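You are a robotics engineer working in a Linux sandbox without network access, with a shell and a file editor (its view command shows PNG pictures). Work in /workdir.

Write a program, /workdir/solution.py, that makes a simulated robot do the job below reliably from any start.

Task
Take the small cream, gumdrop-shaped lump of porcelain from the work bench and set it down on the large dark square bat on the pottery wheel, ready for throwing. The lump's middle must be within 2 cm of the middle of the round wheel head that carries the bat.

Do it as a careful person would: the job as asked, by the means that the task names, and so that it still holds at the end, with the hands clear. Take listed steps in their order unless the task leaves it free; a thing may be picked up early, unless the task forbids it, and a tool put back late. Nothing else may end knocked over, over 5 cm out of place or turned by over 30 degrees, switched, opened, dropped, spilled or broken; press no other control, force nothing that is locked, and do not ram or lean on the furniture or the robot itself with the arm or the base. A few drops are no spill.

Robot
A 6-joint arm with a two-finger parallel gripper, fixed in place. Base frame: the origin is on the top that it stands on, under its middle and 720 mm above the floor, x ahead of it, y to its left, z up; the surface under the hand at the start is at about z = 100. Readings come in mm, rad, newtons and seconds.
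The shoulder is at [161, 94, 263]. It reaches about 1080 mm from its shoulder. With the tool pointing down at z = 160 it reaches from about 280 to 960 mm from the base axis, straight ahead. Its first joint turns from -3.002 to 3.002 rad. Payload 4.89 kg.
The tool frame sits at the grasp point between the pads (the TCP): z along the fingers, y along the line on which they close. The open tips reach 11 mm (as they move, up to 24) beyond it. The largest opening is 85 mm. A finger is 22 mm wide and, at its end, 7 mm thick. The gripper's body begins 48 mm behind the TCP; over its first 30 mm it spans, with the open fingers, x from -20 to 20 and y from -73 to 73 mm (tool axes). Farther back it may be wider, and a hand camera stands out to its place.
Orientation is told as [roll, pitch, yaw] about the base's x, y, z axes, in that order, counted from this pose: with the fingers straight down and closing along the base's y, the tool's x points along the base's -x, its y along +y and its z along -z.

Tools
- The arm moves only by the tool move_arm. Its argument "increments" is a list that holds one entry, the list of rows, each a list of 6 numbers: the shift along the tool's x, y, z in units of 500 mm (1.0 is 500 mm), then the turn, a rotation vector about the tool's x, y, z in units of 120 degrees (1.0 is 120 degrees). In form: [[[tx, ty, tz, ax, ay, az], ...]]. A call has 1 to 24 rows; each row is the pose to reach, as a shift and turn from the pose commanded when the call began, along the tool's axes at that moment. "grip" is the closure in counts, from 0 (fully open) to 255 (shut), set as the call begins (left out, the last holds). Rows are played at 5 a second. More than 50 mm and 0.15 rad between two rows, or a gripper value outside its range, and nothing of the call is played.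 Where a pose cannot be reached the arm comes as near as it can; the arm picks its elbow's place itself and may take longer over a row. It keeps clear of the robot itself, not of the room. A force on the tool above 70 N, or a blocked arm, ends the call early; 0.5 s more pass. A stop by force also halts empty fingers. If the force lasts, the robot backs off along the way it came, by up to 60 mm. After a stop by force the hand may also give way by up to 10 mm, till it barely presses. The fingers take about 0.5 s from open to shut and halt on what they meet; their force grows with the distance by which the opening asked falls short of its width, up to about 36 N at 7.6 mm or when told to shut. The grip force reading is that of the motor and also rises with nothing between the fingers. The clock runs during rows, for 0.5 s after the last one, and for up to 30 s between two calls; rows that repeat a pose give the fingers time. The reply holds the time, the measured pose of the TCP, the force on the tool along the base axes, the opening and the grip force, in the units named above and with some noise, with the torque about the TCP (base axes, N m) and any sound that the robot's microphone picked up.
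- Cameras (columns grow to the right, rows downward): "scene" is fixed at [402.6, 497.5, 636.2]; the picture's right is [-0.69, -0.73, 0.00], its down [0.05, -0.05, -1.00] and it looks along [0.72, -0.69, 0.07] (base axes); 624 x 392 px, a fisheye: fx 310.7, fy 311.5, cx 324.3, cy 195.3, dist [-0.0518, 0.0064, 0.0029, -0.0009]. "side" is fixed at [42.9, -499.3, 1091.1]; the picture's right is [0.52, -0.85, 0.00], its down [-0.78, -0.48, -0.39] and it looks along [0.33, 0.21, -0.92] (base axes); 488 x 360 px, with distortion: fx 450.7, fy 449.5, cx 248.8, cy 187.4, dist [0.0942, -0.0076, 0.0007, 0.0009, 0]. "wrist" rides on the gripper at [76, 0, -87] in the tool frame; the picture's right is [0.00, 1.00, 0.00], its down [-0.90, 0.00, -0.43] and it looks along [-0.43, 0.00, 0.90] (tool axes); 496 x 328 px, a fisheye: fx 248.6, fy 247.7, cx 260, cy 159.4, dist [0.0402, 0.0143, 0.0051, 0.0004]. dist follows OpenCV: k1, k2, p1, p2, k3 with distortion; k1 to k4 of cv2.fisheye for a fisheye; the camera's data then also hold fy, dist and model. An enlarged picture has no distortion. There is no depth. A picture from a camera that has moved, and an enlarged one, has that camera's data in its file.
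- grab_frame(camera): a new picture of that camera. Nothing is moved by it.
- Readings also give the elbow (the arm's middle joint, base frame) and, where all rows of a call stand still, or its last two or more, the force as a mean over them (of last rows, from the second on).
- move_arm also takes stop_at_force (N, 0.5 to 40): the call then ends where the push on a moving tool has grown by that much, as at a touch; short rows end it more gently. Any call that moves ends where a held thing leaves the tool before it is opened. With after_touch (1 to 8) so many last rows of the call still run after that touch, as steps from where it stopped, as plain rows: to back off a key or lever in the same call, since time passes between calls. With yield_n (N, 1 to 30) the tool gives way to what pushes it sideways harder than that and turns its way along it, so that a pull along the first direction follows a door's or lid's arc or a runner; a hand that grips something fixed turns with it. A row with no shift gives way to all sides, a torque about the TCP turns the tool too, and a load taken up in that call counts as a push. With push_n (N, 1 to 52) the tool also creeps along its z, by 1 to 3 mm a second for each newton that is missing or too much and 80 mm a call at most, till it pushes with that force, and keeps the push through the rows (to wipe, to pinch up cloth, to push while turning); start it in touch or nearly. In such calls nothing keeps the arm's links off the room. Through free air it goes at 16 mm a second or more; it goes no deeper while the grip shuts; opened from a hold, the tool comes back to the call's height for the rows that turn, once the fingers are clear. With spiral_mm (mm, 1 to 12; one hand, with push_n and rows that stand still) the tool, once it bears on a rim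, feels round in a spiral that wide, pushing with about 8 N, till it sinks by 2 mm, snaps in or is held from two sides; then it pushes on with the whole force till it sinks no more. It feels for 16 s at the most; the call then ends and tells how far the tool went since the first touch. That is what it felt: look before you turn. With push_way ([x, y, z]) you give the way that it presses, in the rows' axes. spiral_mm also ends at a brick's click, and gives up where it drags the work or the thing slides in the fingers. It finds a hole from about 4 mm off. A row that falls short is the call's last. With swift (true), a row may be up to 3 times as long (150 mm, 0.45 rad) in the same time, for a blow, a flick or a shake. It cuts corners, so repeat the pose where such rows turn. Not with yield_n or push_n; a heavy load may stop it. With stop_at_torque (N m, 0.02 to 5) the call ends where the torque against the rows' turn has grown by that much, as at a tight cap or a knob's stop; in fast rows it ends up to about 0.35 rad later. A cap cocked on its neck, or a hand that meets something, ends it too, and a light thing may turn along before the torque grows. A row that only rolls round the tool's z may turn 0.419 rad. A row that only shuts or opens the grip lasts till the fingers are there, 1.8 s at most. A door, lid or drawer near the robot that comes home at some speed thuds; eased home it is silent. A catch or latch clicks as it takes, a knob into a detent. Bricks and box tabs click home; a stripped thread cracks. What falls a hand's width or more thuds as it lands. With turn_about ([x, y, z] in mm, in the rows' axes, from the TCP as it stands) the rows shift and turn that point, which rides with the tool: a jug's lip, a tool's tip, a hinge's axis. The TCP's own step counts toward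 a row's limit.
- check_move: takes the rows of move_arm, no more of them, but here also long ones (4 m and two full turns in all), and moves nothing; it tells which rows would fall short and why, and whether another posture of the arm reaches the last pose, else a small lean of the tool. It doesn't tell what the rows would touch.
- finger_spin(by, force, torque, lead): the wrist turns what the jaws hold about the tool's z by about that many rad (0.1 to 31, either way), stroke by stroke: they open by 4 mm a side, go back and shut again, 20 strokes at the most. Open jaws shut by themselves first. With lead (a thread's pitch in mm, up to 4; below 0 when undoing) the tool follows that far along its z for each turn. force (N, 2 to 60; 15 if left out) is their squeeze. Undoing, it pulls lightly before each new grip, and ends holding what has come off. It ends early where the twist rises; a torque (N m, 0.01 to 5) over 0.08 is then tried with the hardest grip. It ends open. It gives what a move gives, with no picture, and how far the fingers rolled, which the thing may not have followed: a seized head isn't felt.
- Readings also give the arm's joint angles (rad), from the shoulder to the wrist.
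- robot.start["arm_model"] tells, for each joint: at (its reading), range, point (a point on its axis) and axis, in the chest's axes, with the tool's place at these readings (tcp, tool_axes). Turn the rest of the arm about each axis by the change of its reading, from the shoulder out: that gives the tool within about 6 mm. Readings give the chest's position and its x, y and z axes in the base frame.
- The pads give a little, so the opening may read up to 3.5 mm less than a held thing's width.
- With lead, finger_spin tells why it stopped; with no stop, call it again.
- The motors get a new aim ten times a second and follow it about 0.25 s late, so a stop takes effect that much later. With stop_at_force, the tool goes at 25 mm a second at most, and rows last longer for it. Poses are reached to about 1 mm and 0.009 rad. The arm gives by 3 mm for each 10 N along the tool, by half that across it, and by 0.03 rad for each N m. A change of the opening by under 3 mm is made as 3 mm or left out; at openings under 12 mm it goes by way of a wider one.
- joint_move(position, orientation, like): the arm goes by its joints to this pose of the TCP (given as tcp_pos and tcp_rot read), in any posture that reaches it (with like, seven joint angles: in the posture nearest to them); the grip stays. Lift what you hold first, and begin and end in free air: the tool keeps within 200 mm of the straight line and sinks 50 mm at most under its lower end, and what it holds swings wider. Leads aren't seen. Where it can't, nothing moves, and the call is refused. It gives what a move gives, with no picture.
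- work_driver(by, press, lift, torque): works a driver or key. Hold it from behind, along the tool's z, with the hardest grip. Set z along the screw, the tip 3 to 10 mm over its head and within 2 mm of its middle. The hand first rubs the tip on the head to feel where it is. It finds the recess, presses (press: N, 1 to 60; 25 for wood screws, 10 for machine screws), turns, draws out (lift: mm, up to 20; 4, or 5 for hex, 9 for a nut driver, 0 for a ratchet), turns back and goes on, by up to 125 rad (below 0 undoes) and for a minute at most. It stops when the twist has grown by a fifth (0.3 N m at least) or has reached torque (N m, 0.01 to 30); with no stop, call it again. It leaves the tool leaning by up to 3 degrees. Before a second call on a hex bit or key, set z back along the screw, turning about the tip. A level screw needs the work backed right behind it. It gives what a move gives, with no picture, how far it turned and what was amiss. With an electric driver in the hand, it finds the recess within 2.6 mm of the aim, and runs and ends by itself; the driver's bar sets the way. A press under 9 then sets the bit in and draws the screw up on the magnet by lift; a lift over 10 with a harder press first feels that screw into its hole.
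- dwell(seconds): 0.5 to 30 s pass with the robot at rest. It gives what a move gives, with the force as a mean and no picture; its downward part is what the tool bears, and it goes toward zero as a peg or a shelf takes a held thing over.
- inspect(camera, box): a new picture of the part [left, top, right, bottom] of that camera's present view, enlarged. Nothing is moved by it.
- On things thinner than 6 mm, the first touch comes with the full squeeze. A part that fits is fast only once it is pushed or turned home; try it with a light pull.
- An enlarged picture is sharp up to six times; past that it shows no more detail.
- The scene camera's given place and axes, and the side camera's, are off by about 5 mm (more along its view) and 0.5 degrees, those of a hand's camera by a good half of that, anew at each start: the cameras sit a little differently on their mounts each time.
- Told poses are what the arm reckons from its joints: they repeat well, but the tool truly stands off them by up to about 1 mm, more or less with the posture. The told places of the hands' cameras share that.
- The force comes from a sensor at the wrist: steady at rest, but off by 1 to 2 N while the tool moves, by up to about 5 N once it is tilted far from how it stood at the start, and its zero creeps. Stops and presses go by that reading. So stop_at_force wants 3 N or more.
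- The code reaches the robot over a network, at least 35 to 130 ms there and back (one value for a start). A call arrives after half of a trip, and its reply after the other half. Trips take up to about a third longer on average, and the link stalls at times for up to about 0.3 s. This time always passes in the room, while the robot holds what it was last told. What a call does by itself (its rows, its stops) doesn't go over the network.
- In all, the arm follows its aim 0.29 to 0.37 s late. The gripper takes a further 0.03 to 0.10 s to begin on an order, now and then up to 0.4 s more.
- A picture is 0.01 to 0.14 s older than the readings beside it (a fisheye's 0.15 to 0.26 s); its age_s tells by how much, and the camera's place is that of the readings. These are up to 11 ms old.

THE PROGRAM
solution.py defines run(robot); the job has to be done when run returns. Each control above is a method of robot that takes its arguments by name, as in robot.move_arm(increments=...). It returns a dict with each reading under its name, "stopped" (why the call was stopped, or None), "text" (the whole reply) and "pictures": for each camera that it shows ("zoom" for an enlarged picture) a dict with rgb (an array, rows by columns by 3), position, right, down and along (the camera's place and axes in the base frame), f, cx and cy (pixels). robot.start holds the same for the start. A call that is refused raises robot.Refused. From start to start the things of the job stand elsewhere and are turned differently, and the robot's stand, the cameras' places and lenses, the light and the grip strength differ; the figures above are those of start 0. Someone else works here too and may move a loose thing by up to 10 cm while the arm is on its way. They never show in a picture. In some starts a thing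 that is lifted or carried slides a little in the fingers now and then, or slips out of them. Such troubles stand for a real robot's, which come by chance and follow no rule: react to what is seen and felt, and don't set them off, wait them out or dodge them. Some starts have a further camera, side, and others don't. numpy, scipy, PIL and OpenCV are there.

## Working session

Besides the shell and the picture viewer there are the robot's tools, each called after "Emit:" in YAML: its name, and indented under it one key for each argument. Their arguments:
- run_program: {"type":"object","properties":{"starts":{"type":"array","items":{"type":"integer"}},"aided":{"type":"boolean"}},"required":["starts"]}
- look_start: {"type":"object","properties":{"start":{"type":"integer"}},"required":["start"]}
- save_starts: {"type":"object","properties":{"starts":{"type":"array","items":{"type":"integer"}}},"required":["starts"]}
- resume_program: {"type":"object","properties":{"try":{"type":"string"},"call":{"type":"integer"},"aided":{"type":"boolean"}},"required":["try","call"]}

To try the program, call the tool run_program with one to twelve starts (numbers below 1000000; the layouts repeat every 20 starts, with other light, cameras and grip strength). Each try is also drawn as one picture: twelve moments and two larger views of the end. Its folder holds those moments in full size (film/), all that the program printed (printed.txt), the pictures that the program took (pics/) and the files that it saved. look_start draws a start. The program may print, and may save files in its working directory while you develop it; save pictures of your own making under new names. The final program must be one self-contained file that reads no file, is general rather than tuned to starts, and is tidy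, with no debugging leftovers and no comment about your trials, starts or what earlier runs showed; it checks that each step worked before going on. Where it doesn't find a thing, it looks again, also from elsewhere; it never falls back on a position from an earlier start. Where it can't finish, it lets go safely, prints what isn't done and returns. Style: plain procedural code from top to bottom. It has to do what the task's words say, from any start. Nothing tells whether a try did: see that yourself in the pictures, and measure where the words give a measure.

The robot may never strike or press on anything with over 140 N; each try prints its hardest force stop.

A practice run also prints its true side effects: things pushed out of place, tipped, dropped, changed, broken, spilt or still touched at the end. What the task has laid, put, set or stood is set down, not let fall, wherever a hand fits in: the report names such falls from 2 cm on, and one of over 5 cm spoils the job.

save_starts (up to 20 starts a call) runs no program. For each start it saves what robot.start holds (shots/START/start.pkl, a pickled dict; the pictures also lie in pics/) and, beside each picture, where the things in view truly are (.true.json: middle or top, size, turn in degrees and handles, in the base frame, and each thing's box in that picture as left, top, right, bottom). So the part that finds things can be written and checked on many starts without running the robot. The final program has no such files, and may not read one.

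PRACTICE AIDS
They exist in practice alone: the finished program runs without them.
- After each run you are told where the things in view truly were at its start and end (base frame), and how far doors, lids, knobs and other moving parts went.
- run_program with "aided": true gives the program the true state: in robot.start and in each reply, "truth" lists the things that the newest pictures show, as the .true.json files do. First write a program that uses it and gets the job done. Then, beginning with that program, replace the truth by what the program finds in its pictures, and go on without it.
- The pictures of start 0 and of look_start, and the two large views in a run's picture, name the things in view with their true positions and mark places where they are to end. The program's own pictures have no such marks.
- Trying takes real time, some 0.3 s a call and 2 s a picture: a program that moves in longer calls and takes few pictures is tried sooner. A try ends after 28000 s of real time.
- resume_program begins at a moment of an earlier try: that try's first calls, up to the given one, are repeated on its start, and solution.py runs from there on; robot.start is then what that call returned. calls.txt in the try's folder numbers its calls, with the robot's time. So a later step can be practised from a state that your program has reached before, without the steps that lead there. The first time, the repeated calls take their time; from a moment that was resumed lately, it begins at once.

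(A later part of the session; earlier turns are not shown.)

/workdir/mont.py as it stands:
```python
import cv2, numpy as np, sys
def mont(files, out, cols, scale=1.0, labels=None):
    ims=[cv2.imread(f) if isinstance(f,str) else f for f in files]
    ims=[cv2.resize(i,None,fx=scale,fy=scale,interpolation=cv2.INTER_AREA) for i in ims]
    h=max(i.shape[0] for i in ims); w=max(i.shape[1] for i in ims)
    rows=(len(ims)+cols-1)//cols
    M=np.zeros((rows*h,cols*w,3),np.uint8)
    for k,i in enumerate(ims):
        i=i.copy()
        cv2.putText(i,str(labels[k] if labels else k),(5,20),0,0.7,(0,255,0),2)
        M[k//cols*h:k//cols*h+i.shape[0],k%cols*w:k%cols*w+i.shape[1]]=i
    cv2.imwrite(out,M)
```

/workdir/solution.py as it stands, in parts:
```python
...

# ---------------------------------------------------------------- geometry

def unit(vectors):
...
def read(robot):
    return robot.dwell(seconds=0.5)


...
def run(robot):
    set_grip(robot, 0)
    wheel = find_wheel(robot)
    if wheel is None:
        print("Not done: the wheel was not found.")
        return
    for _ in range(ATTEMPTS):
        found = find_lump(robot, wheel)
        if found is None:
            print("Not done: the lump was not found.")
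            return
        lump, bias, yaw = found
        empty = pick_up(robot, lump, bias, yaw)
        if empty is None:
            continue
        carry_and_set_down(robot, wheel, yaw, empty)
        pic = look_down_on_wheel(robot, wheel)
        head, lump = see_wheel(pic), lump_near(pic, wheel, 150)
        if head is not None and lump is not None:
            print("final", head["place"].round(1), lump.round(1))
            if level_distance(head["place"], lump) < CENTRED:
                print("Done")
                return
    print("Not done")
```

Emit:
run_program:
  starts: [0,1,2,3,4,5]

```text
start 0: the program ran to its end; ended at 130 s after 98 calls; force stops 0; side effects: none; picture: runs/006_start0/film.png
truly, at the start (base frame, mm): small porcelain lump middle [191.0, -520.0, 30.0]; wheel head top [660.0, -509.0, 173.0], turned 180.0 degrees; water pail middle [408.0, -229.0, 187.0], turned 180.0 degrees; wheel speed knob middle [615.0, -222.0, 116.0], turned to 0.0 degrees (shut 0.0, open 200.0); wheel direction switch middle [697.0, -203.0, 108.0], turned to 14.0 degrees (shut 14.0, open -14.0); wheel power switch middle [756.0, -188.0, 108.0], turned to 14.0 degrees (shut 14.0, open -14.0); square bat middle [660.0, -509.0, 178.0], turned -155.0 degrees; wheel head middle [660.0, -509.0, 164.0], turned to -0.0 degrees (shut 0.0, open 360.0)
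truly, at the end (base frame, mm): small porcelain lump middle [662.0, -514.0, 212.0]; wheel head top [660.0, -509.0, 173.0], turned 180.0 degrees; square bat middle [660.0, -509.0, 178.0], turned -155.0 degrees; wheel head middle [660.0, -509.0, 164.0], turned to 0.0 degrees (shut 0.0, open 360.0); water pail middle [408.0, -229.0, 187.0], turned 180.0 degrees; wheel speed knob middle [615.0, -222.0, 116.0], turned to 0.0 degrees (shut 0.0, open 200.0); wheel direction switch middle [697.0, -203.0, 108.0], turned to 14.0 degrees (shut 14.0, open -14.0)
truly, parts that move: wheel speed knob turns from 0 (shut) to 200 (open) degrees: 0 at the start, 0 to 0 on the way, 0 at the end; wheel direction switch turns from 14 (shut) to -14 (open) degrees: 14 at the start, 14 to 14 on the way, 14 at the end; wheel power switch turns from 14 (shut) to -14 (open) degrees: 14 at the start, 14 to 14 on the way, 14 at the end; wheel head turns from 0 (shut) to 360 (open) degrees: -0 at the start, -0 to -0 on the way, 0 at the end; clay scale tare button slides from 0 (shut) to 2 (open) mm: -0 at the start, -0 to -0 on the way, -0 at the end
wheel [ 664.5 -504.5  173.5] (array([ 662.6, -515.6,  166.5]), 58)
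wheel [ 662.6 -515.6  166.5] (array([ 661.8, -514.3,  167.9]), 58)
hint {'place': array([ 192.46456428, -515.82389216,   42.45575585]), 'misfit': np.float64(0.6340643357773247), 'surround': np.float32(0.34103024)}
  lump [([190.1, -517.7, 33.3], np.float64(0.69), np.float32(0.39))]
  lump [([189.2, -518.9, 30.5], np.float64(0.69), np.float32(0.41))]
  lump [([193.0, -524.3, 26.9], np.float64(0.65), np.float32(0.37))]
  lump [([193.0, -523.5, 27.7], np.float64(0.44), np.float32(0.41))]
pick [ 191.1 -521.6   30. ] [ 1.9 -2.7 -3.1] [0.  0.8 0.8]
down [191.0, -522.0, 29.7] [0.2, 0.1, 0.2]
  grip 30 76.4 5.0 [0.2, 0.8, 2.5]
  grip 40 74.0 12.1 [0.1, 0.7, 2.0]
  grip 50 72.8 16.6 [0.1, 0.6, 3.3]
  holding 84.2 4.17 72.0 15.5
  holding 91.5 4.66 72.0 15.2
  holding 101.3 3.99 72.0 15.1
  holding 106.7 3.95 72.0 14.7
STOP 111.3 stopped in row 14: the force on the tool changed by as much as was asked; the commanded pose now lies on the row's line, as far along as the tool got [662.5, -514.7, 214.2] [-0.4, 0.8, -2.7] 72.4 []
  holding 113.0 2.84 72.4 15.3
  lump [([661.1, -516.4, 212.1], np.float64(0.65), np.float32(0.47))]
final [ 661.8 -515.   168.1] [ 661.1 -516.4  212.1]
Done

start 1: the program ran to its end; ended at 135 s after 110 calls; force stops 0; side effects: none; picture: runs/006_start1/film.png
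truly, at the start (base frame, mm): small porcelain lump middle [191.0, -520.0, 30.0]; wheel head top [661.0, -509.0, 173.0], turned 180.0 degrees; water pail middle [408.0, -228.0, 187.0], turned -180.0 degrees; wheel speed knob middle [615.0, -222.0, 116.0], turned to 0.0 degrees (shut 0.0, open 200.0)
truly, at the end (base frame, mm): small porcelain lump middle [660.0, -508.0, 212.0]; square bat middle [661.0, -509.0, 178.0], turned -154.0 degrees; wheel head middle [661.0, -509.0, 164.0], turned to 0.0 degrees (shut 0.0, open 360.0); water pail middle [408.0, -228.0, 187.0], turned -180.0 degrees; wheel speed knob middle [615.0, -222.0, 116.0], turned to 0.0 degrees (shut 0.0, open 200.0); wheel direction switch middle [697.0, -203.0, 108.0], turned to 14.0 degrees (shut 14.0, open -14.0)
truly, parts that move: wheel speed knob turns from 0 (shut) to 200 (open) degrees: 0 at the start, 0 to 0 on the way, 0 at the end; wheel head turns from 0 (shut) to 360 (open) degrees: -0 at the start, -0 to -0 on the way, -0 at the end; wheel direction switch turns from 14 (shut) to -14 (open) degrees: 14 at the start, 14 to 14 on the way, 14 at the end; wheel power switch turns from 14 (shut) to -14 (open) degrees: 14 at the start, 14 to 14 on the way, 14 at the end; clay scale tare button slides from 0 (shut) to 2 (open) mm: -0 at the start, -0 to -0 on the way, -0 at the end; wheel head turns from 0 (shut) to 360 (open) degrees: -0 at the start, -0 to -0 on the way, 0 at the end
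wheel [ 656.7 -509.6  172.2] (array([ 660.7, -508.1,  171.4]), 56)
wheel [ 660.7 -508.1  171.4] (array([ 660.2, -508.4,  171.5]), 58)
hint {'place': array([ 192.22190851, -515.78252478,   39.01048408]), 'misfit': np.float64(0.38539130718332837), 'surround': np.float32(0.39144304)}
  lump [([193.5, -520.8, 36.5], np.float64(0.8), np.float32(0.39))]
  lump [([193.6, -521.5, 33.6], np.float64(0.73), np.float32(0.4))]
  lump [([189.2, -520.1, 30.0], np.float64(0.69), np.float32(0.37))]
  lump [([188.3, -519.2, 31.0], np.float64(0.38), np.float32(0.43))]
pick [ 191.4 -520.8   30. ] [-2.2  0.7  0. ] [-0.9  0.8  1. ]
down [190.9, -520.8, 29.8] [-0.3, -0.5, -0.1]
  grip 30 76.8 4.4 [-0.5, -0.9, 2.7]
  grip 40 74.5 10.3 [-0.6, 0.0, 3.5]
  grip 50 72.4 16.3 [-0.7, -0.4, 4.6]
  holding 91.8 4.56 72.1 14.8
  holding 98.7 4.32 72.1 15.3
  holding 108.3 3.87 72.1 14.7
  holding 113.3 3.32 72.1 15.1
STOP 118.0 stopped in row 15: the force on the tool changed by as much as was asked; the commanded pose now lies on the row's line, as far along as the tool got [660.2, -508.2, 214.0] [-0.9, -0.8, -2.3] 72.1 []
  holding 119.6 2.29 72.1 15.3
  lump [([657.1, -505.4, 217.4], np.float64(0.64), np.float32(0.54))]
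final [ 660.1 -509.7  172.4] [ 657.1 -505.4  217.4]
Done

start 2: the program ran to its end; ended at 129 s after 98 calls; force stops 0; side effects: none; picture: runs/006_start2/film.png
truly, at the start (base frame, mm): small porcelain lump middle [241.0, -520.0, 30.0]; wheel head top [711.0, -509.0, 173.0], turned 180.0 degrees; water pail middle [458.0, -228.0, 187.0], turned -180.0 degrees; wheel speed knob middle [665.0, -222.0, 116.0], turned to 0.0 degrees (shut 0.0, open 200.0); wheel direction switch middle [747.0, -203.0, 108.0], turned to 14.0 degrees (shut 14.0, open -14.0); wheel power switch middle [806.0, -188.0, 108.0], turned to 14.0 degrees (shut 14.0, open -14.0)
truly, at the end (base frame, mm): small porcelain lump middle [707.0, -506.0, 212.0]; square bat middle [711.0, -509.0, 178.0], turned -154.0 degrees; wheel head middle [711.0, -509.0, 164.0], turned to 0.0 degrees (shut 0.0, open 360.0); water pail middle [458.0, -228.0, 187.0], turned -180.0 degrees; wheel speed knob middle [665.0, -222.0, 116.0], turned to 0.0 degrees (shut 0.0, open 200.0)
truly, parts that move: wheel speed knob turns from 0 (shut) to 200 (open) degrees: 0 at the start, 0 to 0 on the way, 0 at the end; wheel direction switch turns from 14 (shut) to -14 (open) degrees: 14 at the start, 14 to 14 on the way, 14 at the end; wheel power switch turns from 14 (shut) to -14 (open) degrees: 14 at the start, 14 to 14 on the way, 14 at the end; wheel head turns from 0 (shut) to 360 (open) degrees: -0 at the start, -0 to -0 on the way, 0 at the end; clay scale tare button slides from 0 (shut) to 2 (open) mm: -0 at the start, -0 to -0 on the way, -0 at the end; wheel head turns from 0 (shut) to 360 (open) degrees: 0 at the start, 0 to 0 on the way, 0 at the end
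wheel [ 709.  -503.3  166.9] (array([ 707.4, -506.4,  177.9]), 57)
wheel [ 707.4 -506.4  177.9] (array([ 707.9, -506.6,  177.6]), 59)
hint {'place': array([ 238.22487508, -516.32906548,   35.40166234]), 'misfit': np.float64(0.5654020060323622), 'surround': np.float32(0.335172)}
  lump [([248.5, -520.3, 40.9], np.float64(0.67), np.float32(0.35))]
  lump [([248.3, -520.9, 40.2], np.float64(0.72), np.float32(0.39))]
  lump [([235.4, -521.4, 36.9], np.float64(0.78), np.float32(0.37))]
  lump [([235.1, -521.1, 37.2], np.float64(0.38), np.float32(0.42))]
pick [ 241.8 -521.1   30. ] [-6.4 -0.3  6.9] [-0.3  0.3  0.3]
down [241.8, -520.7, 30.8] [0.2, -0.3, 0.3]
  grip 30 76.4 4.4 [-0.4, -1.5, 2.2]
  grip 40 74.0 11.8 [1.4, -1.8, 2.3]
  grip 50 72.0 17.8 [-0.3, 0.3, 5.4]
  holding 84.0 5.26 71.6 15.6
  holding 91.2 4.93 71.6 16.3
  holding 100.8 5.27 71.6 15.5
  holding 105.9 4.49 71.6 16.2
STOP 110.9 stopped in row 17: the force on the tool changed by as much as was asked; the commanded pose now lies on the row's line, as far along as the tool got [708.2, -506.4, 215.4] [0.0, 0.2, -1.6] 71.6 []
  holding 112.5 2.87 71.6 16.4
  lump [([701.2, -501.0, 222.1], np.float64(0.59), np.float32(0.45))]
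final [ 708.3 -507.5  176.9] [ 701.2 -501.   222.1]
Done

start 3: the program ran to its end; ended at 132 s after 99 calls; force stops 0; side effects: none; picture: runs/006_start3/film.png
truly, at the start (base frame, mm): small porcelain lump middle [241.0, -520.0, 30.0]; wheel head top [710.0, -509.0, 173.0], turned 180.0 degrees; water pail middle [458.0, -229.0, 187.0], turned 180.0 degrees; wheel speed knob middle [665.0, -222.0, 116.0], turned to 0.0 degrees (shut 0.0, open 200.0); square bat middle [710.0, -509.0, 178.0], turned -155.0 degrees; wheel head middle [710.0, -509.0, 164.0], turned to -0.0 degrees (shut 0.0, open 360.0); wheel direction switch middle [747.0, -203.0, 108.0], turned to 14.0 degrees (shut 14.0, open -14.0); wheel power switch middle [806.0, -188.0, 108.0], turned to 14.0 degrees (shut 14.0, open -14.0)
truly, at the end (base frame, mm): small porcelain lump middle [711.0, -509.0, 212.0]; wheel head top [710.0, -509.0, 173.0], turned 180.0 degrees; square bat middle [710.0, -509.0, 178.0], turned -155.0 degrees; wheel head middle [710.0, -509.0, 164.0], turned to 0.0 degrees (shut 0.0, open 360.0); water pail middle [458.0, -229.0, 187.0], turned 180.0 degrees; wheel speed knob middle [665.0, -222.0, 116.0], turned to 0.0 degrees (shut 0.0, open 200.0); wheel direction switch middle [747.0, -203.0, 108.0], turned to 14.0 degrees (shut 14.0, open -14.0)
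truly, parts that move: wheel speed knob turns from 0 (shut) to 200 (open) degrees: 0 at the start, 0 to 0 on the way, 0 at the end; wheel head turns from 0 (shut) to 360 (open) degrees: -0 at the start, -0 to -0 on the way, 0 at the end; wheel direction switch turns from 14 (shut) to -14 (open) degrees: 14 at the start, 14 to 14 on the way, 14 at the end; wheel power switch turns from 14 (shut) to -14 (open) degrees: 14 at the start, 14 to 14 on the way, 14 at the end; clay scale tare button slides from 0 (shut) to 2 (open) mm: -0 at the start, -0 to -0 on the way, -0 at the end
wheel [ 706.2 -504.3  169.5] (array([ 712. , -510. ,  165.2]), 58)
wheel [ 712.  -510.   165.2] (array([ 711.2, -509.2,  165.5]), 58)
hint {'place': array([ 236.40031583, -514.06894898,   37.64419359]), 'misfit': np.float64(0.5889009171128091), 'surround': np.float32(0.33570096)}
  lump [([242.0, -519.5, 32.0], np.float64(0.66), np.float32(0.37))]
  lump [([241.1, -520.7, 29.9], np.float64(0.68), np.float32(0.4))]
  lump [([241.2, -518.6, 26.4], np.float64(0.68), np.float32(0.39))]
  lump [([241.1, -518.0, 27.2], np.float64(0.44), np.float32(0.42))]
pick [ 241.2 -519.7   30. ] [ 0.1  1.1 -3.6] [-0.1  0.7  0.8]
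down [241.1, -518.6, 30.2] [0.7, 0.4, 0.8]
  grip 30 76.3 4.2 [0.3, -3.4, 2.3]
  grip 40 74.3 9.9 [0.5, -2.9, 4.0]
  grip 50 72.7 14.4 [0.8, -2.1, 5.0]
  grip 60 71.3 18.9 [1.5, -2.0, 4.5]
  holding 86.7 4.52 70.7 17.5
  holding 93.9 4.89 70.7 17.3
  holding 103.8 4.34 70.7 17.5
  holding 109.2 4.59 70.7 17.6
STOP 113.7 stopped in row 14: the force on the tool changed by as much as was asked; the commanded pose now lies on the row's line, as far along as the tool got [711.4, -509.4, 215.5] [0.7, 0.3, -1.6] 70.7 []
  holding 115.3 2.29 70.7 17.9
  lump [([710.0, -506.2, 210.9], np.float64(0.71), np.float32(0.47))]
final [ 711.9 -510.1  165.2] [ 710.  -506.2  210.9]
Done

start 4: the program ran to its end; ended at 128 s after 100 calls; force stops 0; side effects: none; picture: runs/006_start4/film.png
truly, at the start (base frame, mm): small porcelain lump middle [241.0, -520.0, 30.0]; wheel head top [711.0, -509.0, 173.0], turned 180.0 degrees; water pail middle [458.0, -228.0, 187.0], turned -180.0 degrees; pottery wheel plug middle [250.0, -713.0, 70.0], turned -180.0 degrees
truly, at the end (base frame, mm): small porcelain lump middle [711.0, -508.0, 212.0]; wheel head top [711.0, -509.0, 173.0], turned -180.0 degrees; square bat middle [710.0, -509.0, 178.0], turned -155.0 degrees; wheel head middle [711.0, -509.0, 164.0], turned to 0.0 degrees (shut 0.0, open 360.0); water pail middle [458.0, -228.0, 187.0], turned -180.0 degrees; wheel speed knob middle [665.0, -222.0, 116.0], turned to 0.0 degrees (shut 0.0, open 200.0)
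truly, parts that move: wheel head turns from 0 (shut) to 360 (open) degrees: -0 at the start, -0 to -0 on the way, 0 at the end; wheel speed knob turns from 0 (shut) to 200 (open) degrees: 0 at the start, 0 to 0 on the way, 0 at the end; wheel direction switch turns from 14 (shut) to -14 (open) degrees: 14 at the start, 14 to 14 on the way, 14 at the end; wheel power switch turns from 14 (shut) to -14 (open) degrees: 14 at the start, 14 to 14 on the way, 14 at the end; clay scale tare button slides from 0 (shut) to 2 (open) mm: -0 at the start, -0 to -0 on the way, -0 at the end
wheel [ 711.3 -511.4  172.7] (array([ 709.8, -509.4,  169.9]), 58)
wheel [ 709.8 -509.4  169.9] (array([ 709.7, -508.4,  170. ]), 57)
hint {'place': array([ 240.75745218, -516.73808362,   36.55788866]), 'misfit': np.float64(0.7375712491184563), 'surround': np.float32(0.38515344)}
  lump [([242.5, -518.7, 34.9], np.float64(0.73), np.float32(0.37))]
  lump [([242.6, -520.3, 32.6], np.float64(0.69), np.float32(0.4))]
  lump [([237.9, -519.2, 29.2], np.float64(0.7), np.float32(0.39))]
  lump [([237.3, -518.2, 29.9], np.float64(0.4), np.float32(0.43))]
pick [ 240.3 -519.7   30. ] [-2.4  0.6 -0.8] [-0.6  0.9  0.8]
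down [239.7, -519.5, 29.7] [-0.3, 0.3, 0.3]
  grip 30 76.3 4.6 [-0.3, -2.6, 2.1]
  grip 40 74.0 9.9 [-0.7, -3.3, 2.4]
  grip 50 71.5 19.9 [-0.7, -1.8, 4.8]
  holding 84.1 4.43 71.5 15.4
  holding 91.1 4.15 71.5 16.0
  holding 100.7 4.24 71.5 15.6
  holding 106.0 3.74 71.5 15.7
STOP 110.6 stopped in row 15: the force on the tool changed by as much as was asked; the commanded pose now lies on the row's line, as far along as the tool got [709.4, -508.8, 214.5] [-0.2, 0.2, -1.4] 71.5 []
  holding 112.2 2.12 71.5 15.9
  lump [([707.4, -505.1, 214.0], np.float64(0.63), np.float32(0.48))]
final [ 709.2 -508.1  171.5] [ 707.4 -505.1  214. ]
Done

start 5: the program ran to its end; ended at 125 s after 99 calls; force stops 0; side effects: none; picture: runs/006_start5/film.png
truly, at the start (base frame, mm): small porcelain lump middle [241.0, -520.0, 30.0]; wheel head top [710.0, -509.0, 173.0], turned 180.0 degrees; water pail middle [458.0, -229.0, 187.0], turned 180.0 degrees; wheel speed knob middle [665.0, -222.0, 116.0], turned to 0.0 degrees (shut 0.0, open 200.0); wheel direction switch middle [747.0, -203.0, 108.0], turned to 14.0 degrees (shut 14.0, open -14.0)
truly, at the end (base frame, mm): small porcelain lump middle [714.0, -509.0, 212.0]; wheel head top [710.0, -509.0, 173.0], turned 180.0 degrees; square bat middle [710.0, -509.0, 178.0], turned -155.0 degrees; wheel head middle [710.0, -509.0, 164.0], turned to 0.0 degrees (shut 0.0, open 360.0); water pail middle [458.0, -229.0, 187.0], turned 180.0 degrees; wheel speed knob middle [665.0, -222.0, 116.0], turned to 0.0 degrees (shut 0.0, open 200.0); wheel direction switch middle [747.0, -203.0, 108.0], turned to 14.0 degrees (shut 14.0, open -14.0)
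truly, parts that move: wheel speed knob turns from 0 (shut) to 200 (open) degrees: 0 at the start, 0 to 0 on the way, 0 at the end; wheel direction switch turns from 14 (shut) to -14 (open) degrees: 14 at the start, 14 to 14 on the way, 14 at the end; wheel head turns from 0 (shut) to 360 (open) degrees: -0 at the start, -0 to -0 on the way, 0 at the end; wheel power switch turns from 14 (shut) to -14 (open) degrees: 14 at the start, 14 to 14 on the way, 14 at the end; clay scale tare button slides from 0 (shut) to 2 (open) mm: -0 at the start, -0 to -0 on the way, -0 at the end
wheel [ 709.8 -501.7  169.4] (array([ 713.1, -509.3,  167.4]), 57)
wheel [ 713.1 -509.3  167.4] (array([ 713. , -509.6,  167.6]), 58)
hint {'place': array([ 243.51600442, -511.54110913,   51.26089628]), 'misfit': np.float64(0.7604658811065585), 'surround': np.float32(0.344009)}
  lump [([239.3, -520.8, 33.1], np.float64(0.73), np.float32(0.37))]
  lump [([238.8, -520.9, 30.4], np.float64(0.73), np.float32(0.4))]
  lump [([241.4, -519.2, 26.9], np.float64(0.61), np.float32(0.4))]
  lump [([241.0, -518.9, 27.4], np.float64(0.41), np.float32(0.43))]
pick [ 240.1 -520.1   30. ] [ 1.3  0.9 -3.1] [-0.4  0.3  0.5]
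down [239.7, -520.1, 30.2] [-0.5, -0.1, 1.0]
  grip 30 76.5 4.0 [-0.2, -1.8, 2.2]
  grip 40 74.9 8.7 [-1.0, -2.2, 1.6]
  grip 50 73.0 14.4 [-1.3, -2.2, 3.6]
  grip 60 71.7 18.0 [-1.1, -2.0, 5.5]
  holding 81.9 5.35 71.0 16.4
  holding 88.9 4.42 70.7 16.9
  holding 98.5 4.69 70.7 16.5
  holding 103.5 3.89 70.7 17.0
STOP 108.1 stopped in row 14: the force on the tool changed by as much as was asked; the commanded pose now lies on the row's line, as far along as the tool got [713.1, -509.2, 214.3] [-0.5, 0.4, -1.5] 71.0 []
  holding 109.6 2.48 71.0 17.2
  lump [([714.0, -506.4, 212.4], np.float64(0.53), np.float32(0.49))]
final [ 712.7 -507.5  168.9] [ 714.  -506.4  212.4]
Done
```

```bash
cd /workdir; cp solution.py v1.py; python3 - <<'E'
s=open('solution.py').read()
s=s.replace('print("Done")','PRINT("Done")').replace('print("Not done','PRINT("Not done').replace('print(','log(').replace('PRINT(','print(')
s=s.replace('''# ---------------------------------------------------------------- geometry
''','''def log(*a):
    print(*a, file=open("log.txt", "a"))

''')
open('solution.py','w').write(s)
E
```

```text
(no output)
```

Emit:
run_program:
  starts: [6,7,8,9,10,11,12,13,14,15,16,17]

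```text
start 6: the program ran to its end; ended at 127 s after 99 calls; force stops 0; side effects: none; picture: runs/007_start6/film.png
truly, at the start (base frame, mm): small porcelain lump middle [241.0, -520.0, 30.0]; wheel head top [711.0, -509.0, 173.0], turned 180.0 degrees; water pail middle [458.0, -228.0, 187.0], turned -180.0 degrees; wheel speed knob middle [665.0, -222.0, 116.0], turned to 0.0 degrees (shut 0.0, open 200.0)
truly, at the end (base frame, mm): small porcelain lump middle [710.0, -506.0, 212.0]; wheel head top [711.0, -509.0, 173.0], turned -180.0 degrees; square bat middle [711.0, -509.0, 178.0], turned -154.0 degrees; wheel head middle [711.0, -509.0, 164.0], turned to 0.0 degrees (shut 0.0, open 360.0); water pail middle [458.0, -228.0, 187.0], turned -180.0 degrees; wheel speed knob middle [665.0, -222.0, 116.0], turned to 0.0 degrees (shut 0.0, open 200.0); wheel direction switch middle [747.0, -203.0, 108.0], turned to 14.0 degrees (shut 14.0, open -14.0)
truly, parts that move: wheel speed knob turns from 0 (shut) to 200 (open) degrees: 0 at the start, 0 to 0 on the way, 0 at the end; wheel head turns from 0 (shut) to 360 (open) degrees: -0 at the start, -0 to -0 on the way, 0 at the end; wheel direction switch turns from 14 (shut) to -14 (open) degrees: 14 at the start, 14 to 14 on the way, 14 at the end; wheel power switch turns from 14 (shut) to -14 (open) degrees: 14 at the start, 14 to 14 on the way, 14 at the end; clay scale tare button slides from 0 (shut) to 2 (open) mm: -0 at the start, -0 to -0 on the way, -0 at the end
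Done

start 7: the program ran to its end; ended at 124 s after 98 calls; force stops 0; side effects: none; picture: runs/007_start7/film.png
truly, at the start (base frame, mm): small porcelain lump middle [241.0, -520.0, 30.0]; wheel head top [711.0, -509.0, 173.0], turned 180.0 degrees; water pail middle [458.0, -228.0, 187.0], turned -180.0 degrees; wheel speed knob middle [665.0, -222.0, 116.0], turned to 0.0 degrees (shut 0.0, open 200.0); wheel direction switch middle [747.0, -203.0, 108.0], turned to 14.0 degrees (shut 14.0, open -14.0); wheel power switch middle [806.0, -188.0, 108.0], turned to 14.0 degrees (shut 14.0, open -14.0); square bat middle [711.0, -509.0, 178.0], turned -154.0 degrees; wheel head middle [711.0, -509.0, 164.0], turned to -0.0 degrees (shut 0.0, open 360.0)
truly, at the end (base frame, mm): small porcelain lump middle [711.0, -512.0, 212.0]; wheel head top [711.0, -509.0, 173.0], turned -180.0 degrees; square bat middle [710.0, -510.0, 178.0], turned -154.0 degrees; wheel head middle [711.0, -509.0, 164.0], turned to 0.0 degrees (shut 0.0, open 360.0); water pail middle [458.0, -228.0, 187.0], turned -180.0 degrees; wheel speed knob middle [665.0, -222.0, 116.0], turned to 0.0 degrees (shut 0.0, open 200.0)
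truly, parts that move: wheel speed knob turns from 0 (shut) to 200 (open) degrees: 0 at the start, 0 to 0 on the way, 0 at the end; wheel direction switch turns from 14 (shut) to -14 (open) degrees: 14 at the start, 14 to 14 on the way, 14 at the end; wheel power switch turns from 14 (shut) to -14 (open) degrees: 14 at the start, 14 to 14 on the way, 14 at the end; wheel head turns from 0 (shut) to 360 (open) degrees: -0 at the start, -0 to -0 on the way, 0 at the end; clay scale tare button slides from 0 (shut) to 2 (open) mm: -0 at the start, -0 to -0 on the way, -0 at the end
Done

start 8: the program ran to its end; ended at 124 s after 99 calls; force stops 0; side effects: none; picture: runs/007_start8/film.png
truly, at the start (base frame, mm): small porcelain lump middle [241.0, -520.0, 30.0]; wheel head top [711.0, -509.0, 173.0], turned 180.0 degrees; water pail middle [458.0, -228.0, 187.0], turned -180.0 degrees
truly, at the end (base frame, mm): small porcelain lump middle [710.0, -509.0, 212.0]; wheel head top [711.0, -509.0, 173.0], turned -180.0 degrees; square bat middle [711.0, -509.0, 178.0], turned -154.0 degrees; wheel head middle [711.0, -509.0, 164.0], turned to 0.0 degrees (shut 0.0, open 360.0); water pail middle [458.0, -228.0, 187.0], turned -180.0 degrees; wheel speed knob middle [665.0, -222.0, 116.0], turned to 0.0 degrees (shut 0.0, open 200.0)
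truly, parts that move: wheel head turns from 0 (shut) to 360 (open) degrees: -0 at the start, -0 to -0 on the way, 0 at the end; wheel speed knob turns from 0 (shut) to 200 (open) degrees: 0 at the start, 0 to 0 on the way, 0 at the end; wheel direction switch turns from 14 (shut) to -14 (open) degrees: 14 at the start, 14 to 14 on the way, 14 at the end; wheel power switch turns from 14 (shut) to -14 (open) degrees: 14 at the start, 14 to 14 on the way, 14 at the end; clay scale tare button slides from 0 (shut) to 2 (open) mm: -0 at the start, -0 to -0 on the way, -0 at the end
Done

start 9: the program ran to its end; ended at 144 s after 109 calls; force stops 0; side effects: none; picture: runs/007_start9/film.png
truly, at the start (base frame, mm): small porcelain lump middle [241.0, -520.0, 30.0]; wheel head top [711.0, -509.0, 173.0], turned 180.0 degrees; water pail middle [458.0, -228.0, 187.0], turned -180.0 degrees; pottery wheel plug middle [250.0, -713.0, 70.0], turned -180.0 degrees; pottery wheel cord middle [370.0, -647.0, 8.0]
truly, at the end (base frame, mm): small porcelain lump middle [708.0, -508.0, 212.0]; wheel head top [711.0, -509.0, 173.0], turned -180.0 degrees; square bat middle [711.0, -509.0, 178.0], turned -154.0 degrees; wheel head middle [711.0, -509.0, 164.0], turned to 0.0 degrees (shut 0.0, open 360.0); water pail middle [458.0, -228.0, 187.0], turned -180.0 degrees; wheel speed knob middle [665.0, -222.0, 116.0], turned to 0.0 degrees (shut 0.0, open 200.0)
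truly, parts that move: wheel head turns from 0 (shut) to 360 (open) degrees: -0 at the start, -0 to -0 on the way, 0 at the end; wheel speed knob turns from 0 (shut) to 200 (open) degrees: 0 at the start, 0 to 0 on the way, 0 at the end; wheel direction switch turns from 14 (shut) to -14 (open) degrees: 14 at the start, 14 to 14 on the way, 14 at the end; wheel power switch turns from 14 (shut) to -14 (open) degrees: 14 at the start, 14 to 14 on the way, 14 at the end; clay scale tare button slides from 0 (shut) to 2 (open) mm: -0 at the start, -0 to -0 on the way, -0 at the end
Done

start 10: the program ran to its end; ended at 147 s after 112 calls; force stops 0; side effects: none; picture: runs/007_start10/film.png
truly, at the start (base frame, mm): small porcelain lump middle [241.0, -520.0, 30.0]; wheel head top [711.0, -509.0, 173.0], turned 180.0 degrees; water pail middle [458.0, -228.0, 187.0], turned -180.0 degrees; wheel speed knob middle [665.0, -222.0, 116.0], turned to 0.0 degrees (shut 0.0, open 200.0); wheel direction switch middle [747.0, -203.0, 108.0], turned to 14.0 degrees (shut 14.0, open -14.0); wheel power switch middle [806.0, -188.0, 108.0], turned to 14.0 degrees (shut 14.0, open -14.0)
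truly, at the end (base frame, mm): small porcelain lump middle [709.0, -508.0, 212.0]; wheel head top [711.0, -509.0, 173.0], turned -180.0 degrees; square bat middle [710.0, -509.0, 178.0], turned -155.0 degrees; wheel head middle [711.0, -509.0, 164.0], turned to 0.0 degrees (shut 0.0, open 360.0); water pail middle [458.0, -228.0, 187.0], turned -180.0 degrees; wheel speed knob middle [665.0, -222.0, 116.0], turned to 0.0 degrees (shut 0.0, open 200.0); wheel direction switch middle [747.0, -203.0, 108.0], turned to 14.0 degrees (shut 14.0, open -14.0)
truly, parts that move: wheel speed knob turns from 0 (shut) to 200 (open) degrees: 0 at the start, 0 to 0 on the way, 0 at the end; wheel direction switch turns from 14 (shut) to -14 (open) degrees: 14 at the start, 14 to 14 on the way, 14 at the end; wheel power switch turns from 14 (shut) to -14 (open) degrees: 14 at the start, 14 to 14 on the way, 14 at the end; wheel head turns from 0 (shut) to 360 (open) degrees: -0 at the start, -0 to -0 on the way, 0 at the end
Done

start 11: the program ran to its end; ended at 136 s after 109 calls; force stops 0; side effects: none; picture: runs/007_start11/film.png
truly, at the start (base frame, mm): small porcelain lump middle [191.0, -520.0, 30.0]; wheel head top [661.0, -509.0, 173.0], turned 180.0 degrees; pottery wheel plug middle [200.0, -713.0, 70.0], turned -180.0 degrees
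truly, at the end (base frame, mm): small porcelain lump middle [657.0, -512.0, 212.0]; wheel head top [661.0, -509.0, 173.0], turned -180.0 degrees; square bat middle [661.0, -509.0, 178.0], turned -154.0 degrees; wheel head middle [661.0, -509.0, 164.0], turned to 0.0 degrees (shut 0.0, open 360.0); water pail middle [408.0, -228.0, 187.0], turned -180.0 degrees; wheel speed knob middle [615.0, -222.0, 116.0], turned to 0.0 degrees (shut 0.0, open 200.0)
truly, parts that move: wheel head turns from 0 (shut) to 360 (open) degrees: -0 at the start, -0 to -0 on the way, 0 at the end; wheel speed knob turns from 0 (shut) to 200 (open) degrees: 0 at the start, 0 to 0 on the way, 0 at the end; wheel direction switch turns from 14 (shut) to -14 (open) degrees: 14 at the start, 14 to 14 on the way, 14 at the end; wheel power switch turns from 14 (shut) to -14 (open) degrees: 14 at the start, 14 to 14 on the way, 14 at the end; clay scale tare button slides from 0 (shut) to 2 (open) mm: -0 at the start, -0 to -0 on the way, -0 at the end
Done

start 12: the program ran to its end; ended at 127 s after 100 calls; force stops 0; side effects: none; picture: runs/007_start12/film.png
truly, at the start (base frame, mm): small porcelain lump middle [241.0, -520.0, 30.0]; wheel head top [711.0, -509.0, 173.0], turned 180.0 degrees; pottery wheel plug middle [250.0, -713.0, 70.0], turned -180.0 degrees; clay scale tare button middle [-37.0, -564.0, 19.0], slid to -0.0 (shut 0.0, open 2.0); clay scale middle [18.0, -650.0, 9.0], turned 180.0 degrees; bisque beaker middle [-132.0, -480.0, 45.0], turned 180.0 degrees
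truly, at the end (base frame, mm): small porcelain lump middle [708.0, -511.0, 212.0]; wheel head top [711.0, -509.0, 173.0], turned -180.0 degrees; square bat middle [710.0, -510.0, 178.0], turned -155.0 degrees; wheel head middle [711.0, -509.0, 164.0], turned to 0.0 degrees (shut 0.0, open 360.0); water pail middle [458.0, -228.0, 187.0], turned -180.0 degrees; wheel speed knob middle [665.0, -222.0, 116.0], turned to 0.0 degrees (shut 0.0, open 200.0); wheel direction switch middle [747.0, -203.0, 108.0], turned to 14.0 degrees (shut 14.0, open -14.0)
truly, parts that move: clay scale tare button slides from 0 (shut) to 2 (open) mm: -0 at the start, -0 to -0 on the way, -0 at the end; wheel head turns from 0 (shut) to 360 (open) degrees: -0 at the start, -0 to -0 on the way, 0 at the end; wheel speed knob turns from 0 (shut) to 200 (open) degrees: 0 at the start, 0 to 0 on the way, 0 at the end; wheel direction switch turns from 14 (shut) to -14 (open) degrees: 14 at the start, 14 to 14 on the way, 14 at the end; wheel power switch turns from 14 (shut) to -14 (open) degrees: 14 at the start, 14 to 14 on the way, 14 at the end
Done

start 13: the program ran to its end; ended at 77 s after 73 calls; force stops 0; side effects: none; picture: runs/007_start13/film.png
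truly, at the start (base frame, mm): small porcelain lump middle [241.0, -520.0, 30.0]; wheel head top [710.0, -509.0, 173.0], turned 180.0 degrees; water pail middle [458.0, -229.0, 187.0], turned 180.0 degrees; wheel speed knob middle [665.0, -222.0, 116.0], turned to 0.0 degrees (shut 0.0, open 200.0); wheel direction switch middle [747.0, -203.0, 108.0], turned to 14.0 degrees (shut 14.0, open -14.0)
truly, at the end (base frame, mm): small porcelain lump middle [241.0, -520.0, 30.0]; wheel head top [710.0, -509.0, 173.0], turned 180.0 degrees
truly, parts that move: wheel speed knob turns from 0 (shut) to 200 (open) degrees: 0 at the start, 0 to 0 on the way, 0 at the end; wheel direction switch turns from 14 (shut) to -14 (open) degrees: 14 at the start, 14 to 14 on the way, 14 at the end
Not done: the wheel was not found.

start 14: the program ran to its end; ended at 123 s after 98 calls; force stops 0; side effects: none; picture: runs/007_start14/film.png
truly, at the start (base frame, mm): small porcelain lump middle [241.0, -520.0, 30.0]; wheel head top [710.0, -509.0, 173.0], turned 180.0 degrees; water pail middle [458.0, -229.0, 187.0], turned 180.0 degrees; square bat middle [710.0, -509.0, 178.0], turned -155.0 degrees; wheel speed knob middle [665.0, -222.0, 116.0], turned to 0.0 degrees (shut 0.0, open 200.0); wheel head middle [710.0, -509.0, 164.0], turned to -0.0 degrees (shut 0.0, open 360.0); wheel direction switch middle [747.0, -203.0, 108.0], turned to 14.0 degrees (shut 14.0, open -14.0); wheel power switch middle [806.0, -188.0, 108.0], turned to 14.0 degrees (shut 14.0, open -14.0)
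truly, at the end (base frame, mm): small porcelain lump middle [710.0, -510.0, 212.0]; square bat middle [710.0, -509.0, 178.0], turned -155.0 degrees; wheel head middle [710.0, -509.0, 164.0], turned to 0.0 degrees (shut 0.0, open 360.0); water pail middle [458.0, -229.0, 187.0], turned 180.0 degrees; wheel speed knob middle [665.0, -222.0, 116.0], turned to 0.0 degrees (shut 0.0, open 200.0); wheel direction switch middle [747.0, -203.0, 108.0], turned to 14.0 degrees (shut 14.0, open -14.0)
truly, parts that move: wheel speed knob turns from 0 (shut) to 200 (open) degrees: 0 at the start, 0 to 0 on the way, 0 at the end; wheel head turns from 0 (shut) to 360 (open) degrees: -0 at the start, -0 to -0 on the way, 0 at the end; wheel direction switch turns from 14 (shut) to -14 (open) degrees: 14 at the start, 14 to 14 on the way, 14 at the end; wheel power switch turns from 14 (shut) to -14 (open) degrees: 14 at the start, 14 to 14 on the way, 14 at the end; wheel head turns from 0 (shut) to 360 (open) degrees: 0 at the start, 0 to 0 on the way, 0 at the end
Done

start 15: the program ran to its end; ended at 122 s after 98 calls; force stops 0; side effects: none; picture: runs/007_start15/film.png
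truly, at the start (base frame, mm): small porcelain lump middle [241.0, -520.0, 30.0]; wheel head top [711.0, -509.0, 173.0], turned 180.0 degrees; water pail middle [458.0, -228.0, 187.0], turned -180.0 degrees; wheel speed knob middle [665.0, -222.0, 116.0], turned to 0.0 degrees (shut 0.0, open 200.0); wheel direction switch middle [747.0, -203.0, 108.0], turned to 14.0 degrees (shut 14.0, open -14.0); square bat middle [711.0, -509.0, 178.0], turned -154.0 degrees
truly, at the end (base frame, mm): small porcelain lump middle [712.0, -505.0, 212.0]; wheel head top [711.0, -509.0, 173.0], turned 180.0 degrees; square bat middle [711.0, -509.0, 178.0], turned -155.0 degrees; wheel head middle [711.0, -509.0, 164.0], turned to -0.0 degrees (shut 0.0, open 360.0); water pail middle [458.0, -228.0, 187.0], turned -180.0 degrees; wheel speed knob middle [665.0, -222.0, 116.0], turned to 0.0 degrees (shut 0.0, open 200.0); wheel direction switch middle [747.0, -203.0, 108.0], turned to 14.0 degrees (shut 14.0, open -14.0)
truly, parts that move: wheel speed knob turns from 0 (shut) to 200 (open) degrees: 0 at the start, 0 to 0 on the way, 0 at the end; wheel direction switch turns from 14 (shut) to -14 (open) degrees: 14 at the start, 14 to 14 on the way, 14 at the end; wheel head turns from 0 (shut) to 360 (open) degrees: -0 at the start, -0 to -0 on the way, -0 at the end; wheel power switch turns from 14 (shut) to -14 (open) degrees: 14 at the start, 14 to 14 on the way, 14 at the end
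Done

start 16: the program ran to its end; ended at 125 s after 98 calls; force stops 0; side effects: none; picture: runs/007_start16/film.png
truly, at the start (base frame, mm): small porcelain lump middle [241.0, -520.0, 30.0]; wheel head top [711.0, -509.0, 173.0], turned 180.0 degrees; water pail middle [458.0, -228.0, 187.0], turned -180.0 degrees; square bat middle [711.0, -509.0, 178.0], turned -154.0 degrees; wheel head middle [711.0, -509.0, 164.0], turned to -0.0 degrees (shut 0.0, open 360.0); wheel speed knob middle [665.0, -222.0, 116.0], turned to 0.0 degrees (shut 0.0, open 200.0)
truly, at the end (base frame, mm): small porcelain lump middle [709.0, -516.0, 212.0]; wheel head top [711.0, -509.0, 173.0], turned -180.0 degrees; square bat middle [711.0, -509.0, 178.0], turned -154.0 degrees; wheel head middle [711.0, -509.0, 164.0], turned to 0.0 degrees (shut 0.0, open 360.0); water pail middle [458.0, -228.0, 187.0], turned -180.0 degrees; wheel speed knob middle [665.0, -222.0, 116.0], turned to 0.0 degrees (shut 0.0, open 200.0)
truly, parts that move: wheel head turns from 0 (shut) to 360 (open) degrees: -0 at the start, -0 to -0 on the way, 0 at the end; wheel speed knob turns from 0 (shut) to 200 (open) degrees: 0 at the start, 0 to 0 on the way, 0 at the end; wheel direction switch turns from 14 (shut) to -14 (open) degrees: 14 at the start, 14 to 14 on the way, 14 at the end; wheel power switch turns from 14 (shut) to -14 (open) degrees: 14 at the start, 14 to 14 on the way, 14 at the end; clay scale tare button slides from 0 (shut) to 2 (open) mm: -0 at the start, -0 to -0 on the way, -0 at the end
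Done

start 17: the program ran to its end; ended at 125 s after 99 calls; force stops 0; side effects: none; picture: runs/007_start17/film.png
truly, at the start (base frame, mm): small porcelain lump middle [241.0, -520.0, 30.0]; wheel head top [711.0, -509.0, 173.0], turned 180.0 degrees; water pail middle [458.0, -228.0, 187.0], turned -180.0 degrees; wheel speed knob middle [665.0, -222.0, 116.0], turned to 0.0 degrees (shut 0.0, open 200.0); wheel direction switch middle [747.0, -203.0, 108.0], turned to 14.0 degrees (shut 14.0, open -14.0); square bat middle [711.0, -509.0, 178.0], turned -154.0 degrees; wheel head middle [711.0, -509.0, 164.0], turned to -0.0 degrees (shut 0.0, open 360.0); wheel power switch middle [806.0, -188.0, 108.0], turned to 14.0 degrees (shut 14.0, open -14.0)
truly, at the end (base frame, mm): small porcelain lump middle [707.0, -506.0, 212.0]; wheel head top [711.0, -509.0, 173.0], turned -180.0 degrees; square bat middle [711.0, -509.0, 178.0], turned -154.0 degrees; wheel head middle [711.0, -509.0, 164.0], turned to 0.0 degrees (shut 0.0, open 360.0); water pail middle [458.0, -228.0, 187.0], turned -180.0 degrees; wheel speed knob middle [665.0, -222.0, 116.0], turned to 0.0 degrees (shut 0.0, open 200.0); wheel direction switch middle [747.0, -203.0, 108.0], turned to 14.0 degrees (shut 14.0, open -14.0)
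truly, parts that move: wheel speed knob turns from 0 (shut) to 200 (open) degrees: 0 at the start, 0 to 0 on the way, 0 at the end; wheel direction switch turns from 14 (shut) to -14 (open) degrees: 14 at the start, 14 to 14 on the way, 14 at the end; wheel head turns from 0 (shut) to 360 (open) degrees: -0 at the start, -0 to -0 on the way, 0 at the end; wheel power switch turns from 14 (shut) to -14 (open) degrees: 14 at the start, 14 to 14 on the way, 14 at the end; clay scale tare button slides from 0 (shut) to 2 (open) mm: -0 at the start, -0 to -0 on the way, -0 at the end
Done
```

```bash
cd /workdir; cat runs/007_start13/log.txt; grep -h -E "^pick|^down|STOP" runs/007_start*/log.txt | cut -c1-100 | grep -v "changed by as much" | paste - - ; python3 -c "
from mont import *; import glob
f=sorted(glob.glob('runs/007_start13/pics/*.png'))[3:]
mont(f,'v/a.png',4,0.7,[x.split('/')[-1][:-4] for x in f])"; head -3 runs/007_start{9,10,11}/log.txt
```

```text
pick [ 240.9 -519.6   30. ] [-1.4 -1.3 -3.6] [-0.8  0.5  0.9]	down [241.1, -518.7, 29.7] [-0.2, -0.2, 0.9]
pick [ 191.  -520.1   30. ] [-1.8 -3.1  0.9] [-0.2  0.6  0.7]	down [191.2, -520.7, 29.7] [-0.1, -0.1, 0.9]
pick [ 240.8 -521.1   30. ] [-1.6 -2.1 -4.7] [0.1 0.7 0.8]	down [240.5, -521.0, 29.9] [0.5, -0.1, 1.0]
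pick [ 241.3 -519.6   30. ] [-0.1 -2.5 -3.6] [-0.2  0.5  0.4]	down [241.4, -519.7, 29.8] [0.0, 0.1, 0.7]
pick [ 241.6 -521.5   30. ] [-2.9  3.9 -2. ] [-0.3  0.5  0.2]	down [241.2, -521.1, 29.4] [0.0, 0.4, 1.2]
pick [ 240.  -520.5   30. ] [ 1.3 -5.6 -4.3] [-0.4  0.4  0.8]	down [240.4, -520.1, 29.7] [-0.2, 0.4, 0.4]
pick [ 240.8 -520.    30. ] [-4.3  0.  -1.2] [-0.4 -0.4  0.3]	down [241.1, -519.4, 30.2] [0.6, 0.4, 0.8]
pick [ 241.5 -520.2   30. ] [-0.7  1.1  0.7] [-0.2 -0.2  0.3]	down [241.9, -520.1, 29.9] [0.0, -0.4, 0.8]
pick [ 241.1 -521.1   30. ] [ 0.4 -1.2  0. ] [-0.4  0.9  0.5]	down [241.0, -521.4, 29.7] [-0.2, 0.3, 0.6]
pick [ 240.6 -520.5   30. ] [-1.1 -0.2  1. ] [-0.3  0.6  0.8]	down [240.9, -520.5, 29.4] [0.9, 0.4, 0.9]
pick [ 240.8 -519.7   30. ] [-3.  -3.   0.6] [0.  0.4 0.9]	down [240.5, -519.3, 30.9] [-0.2, 0.1, 0.2]
==> runs/007_start9/log.txt <==
wheel [ 709.2 -511.9  166.8] (array([ 706.5, -508.5,  171. ]), 59)
wheel [ 706.5 -508.5  171. ] (array([ 707.1, -509.1,  170.8]), 58)
hint {'place': array([ 234.85622576, -514.59329362,   36.3751072 ]), 'misfit': np.float64(0.49530246354081797), 'surround': np.float32(0.37080663)}

==> runs/007_start10/log.txt <==
wheel [ 717.  -516.   169.7] (array([ 709.6, -509.9,  166.5]), 58)
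wheel [ 709.6 -509.9  166.5] (array([ 709.1, -508. ,  169.4]), 57)
hint {'place': array([ 240.19464408, -514.59917152,   30.97940812]), 'misfit': np.float64(0.6357146988322108), 'surround': np.float32(0.37107152)}

==> runs/007_start11/log.txt <==
wheel [ 651.7 -506.5  159.5] (array([ 657.2, -513.6,  171.8]), 58)
wheel [ 657.2 -513.6  171.8] (array([ 657.4, -512.6,  172.3]), 58)
hint {'place': array([ 184.8598174 , -518.09364274,   35.44137064]), 'misfit': np.float64(0.45688692242124734), 'surround': np.float32(0.3667086)}cat: runs/007_start13/log.txt: No such file or directory
```

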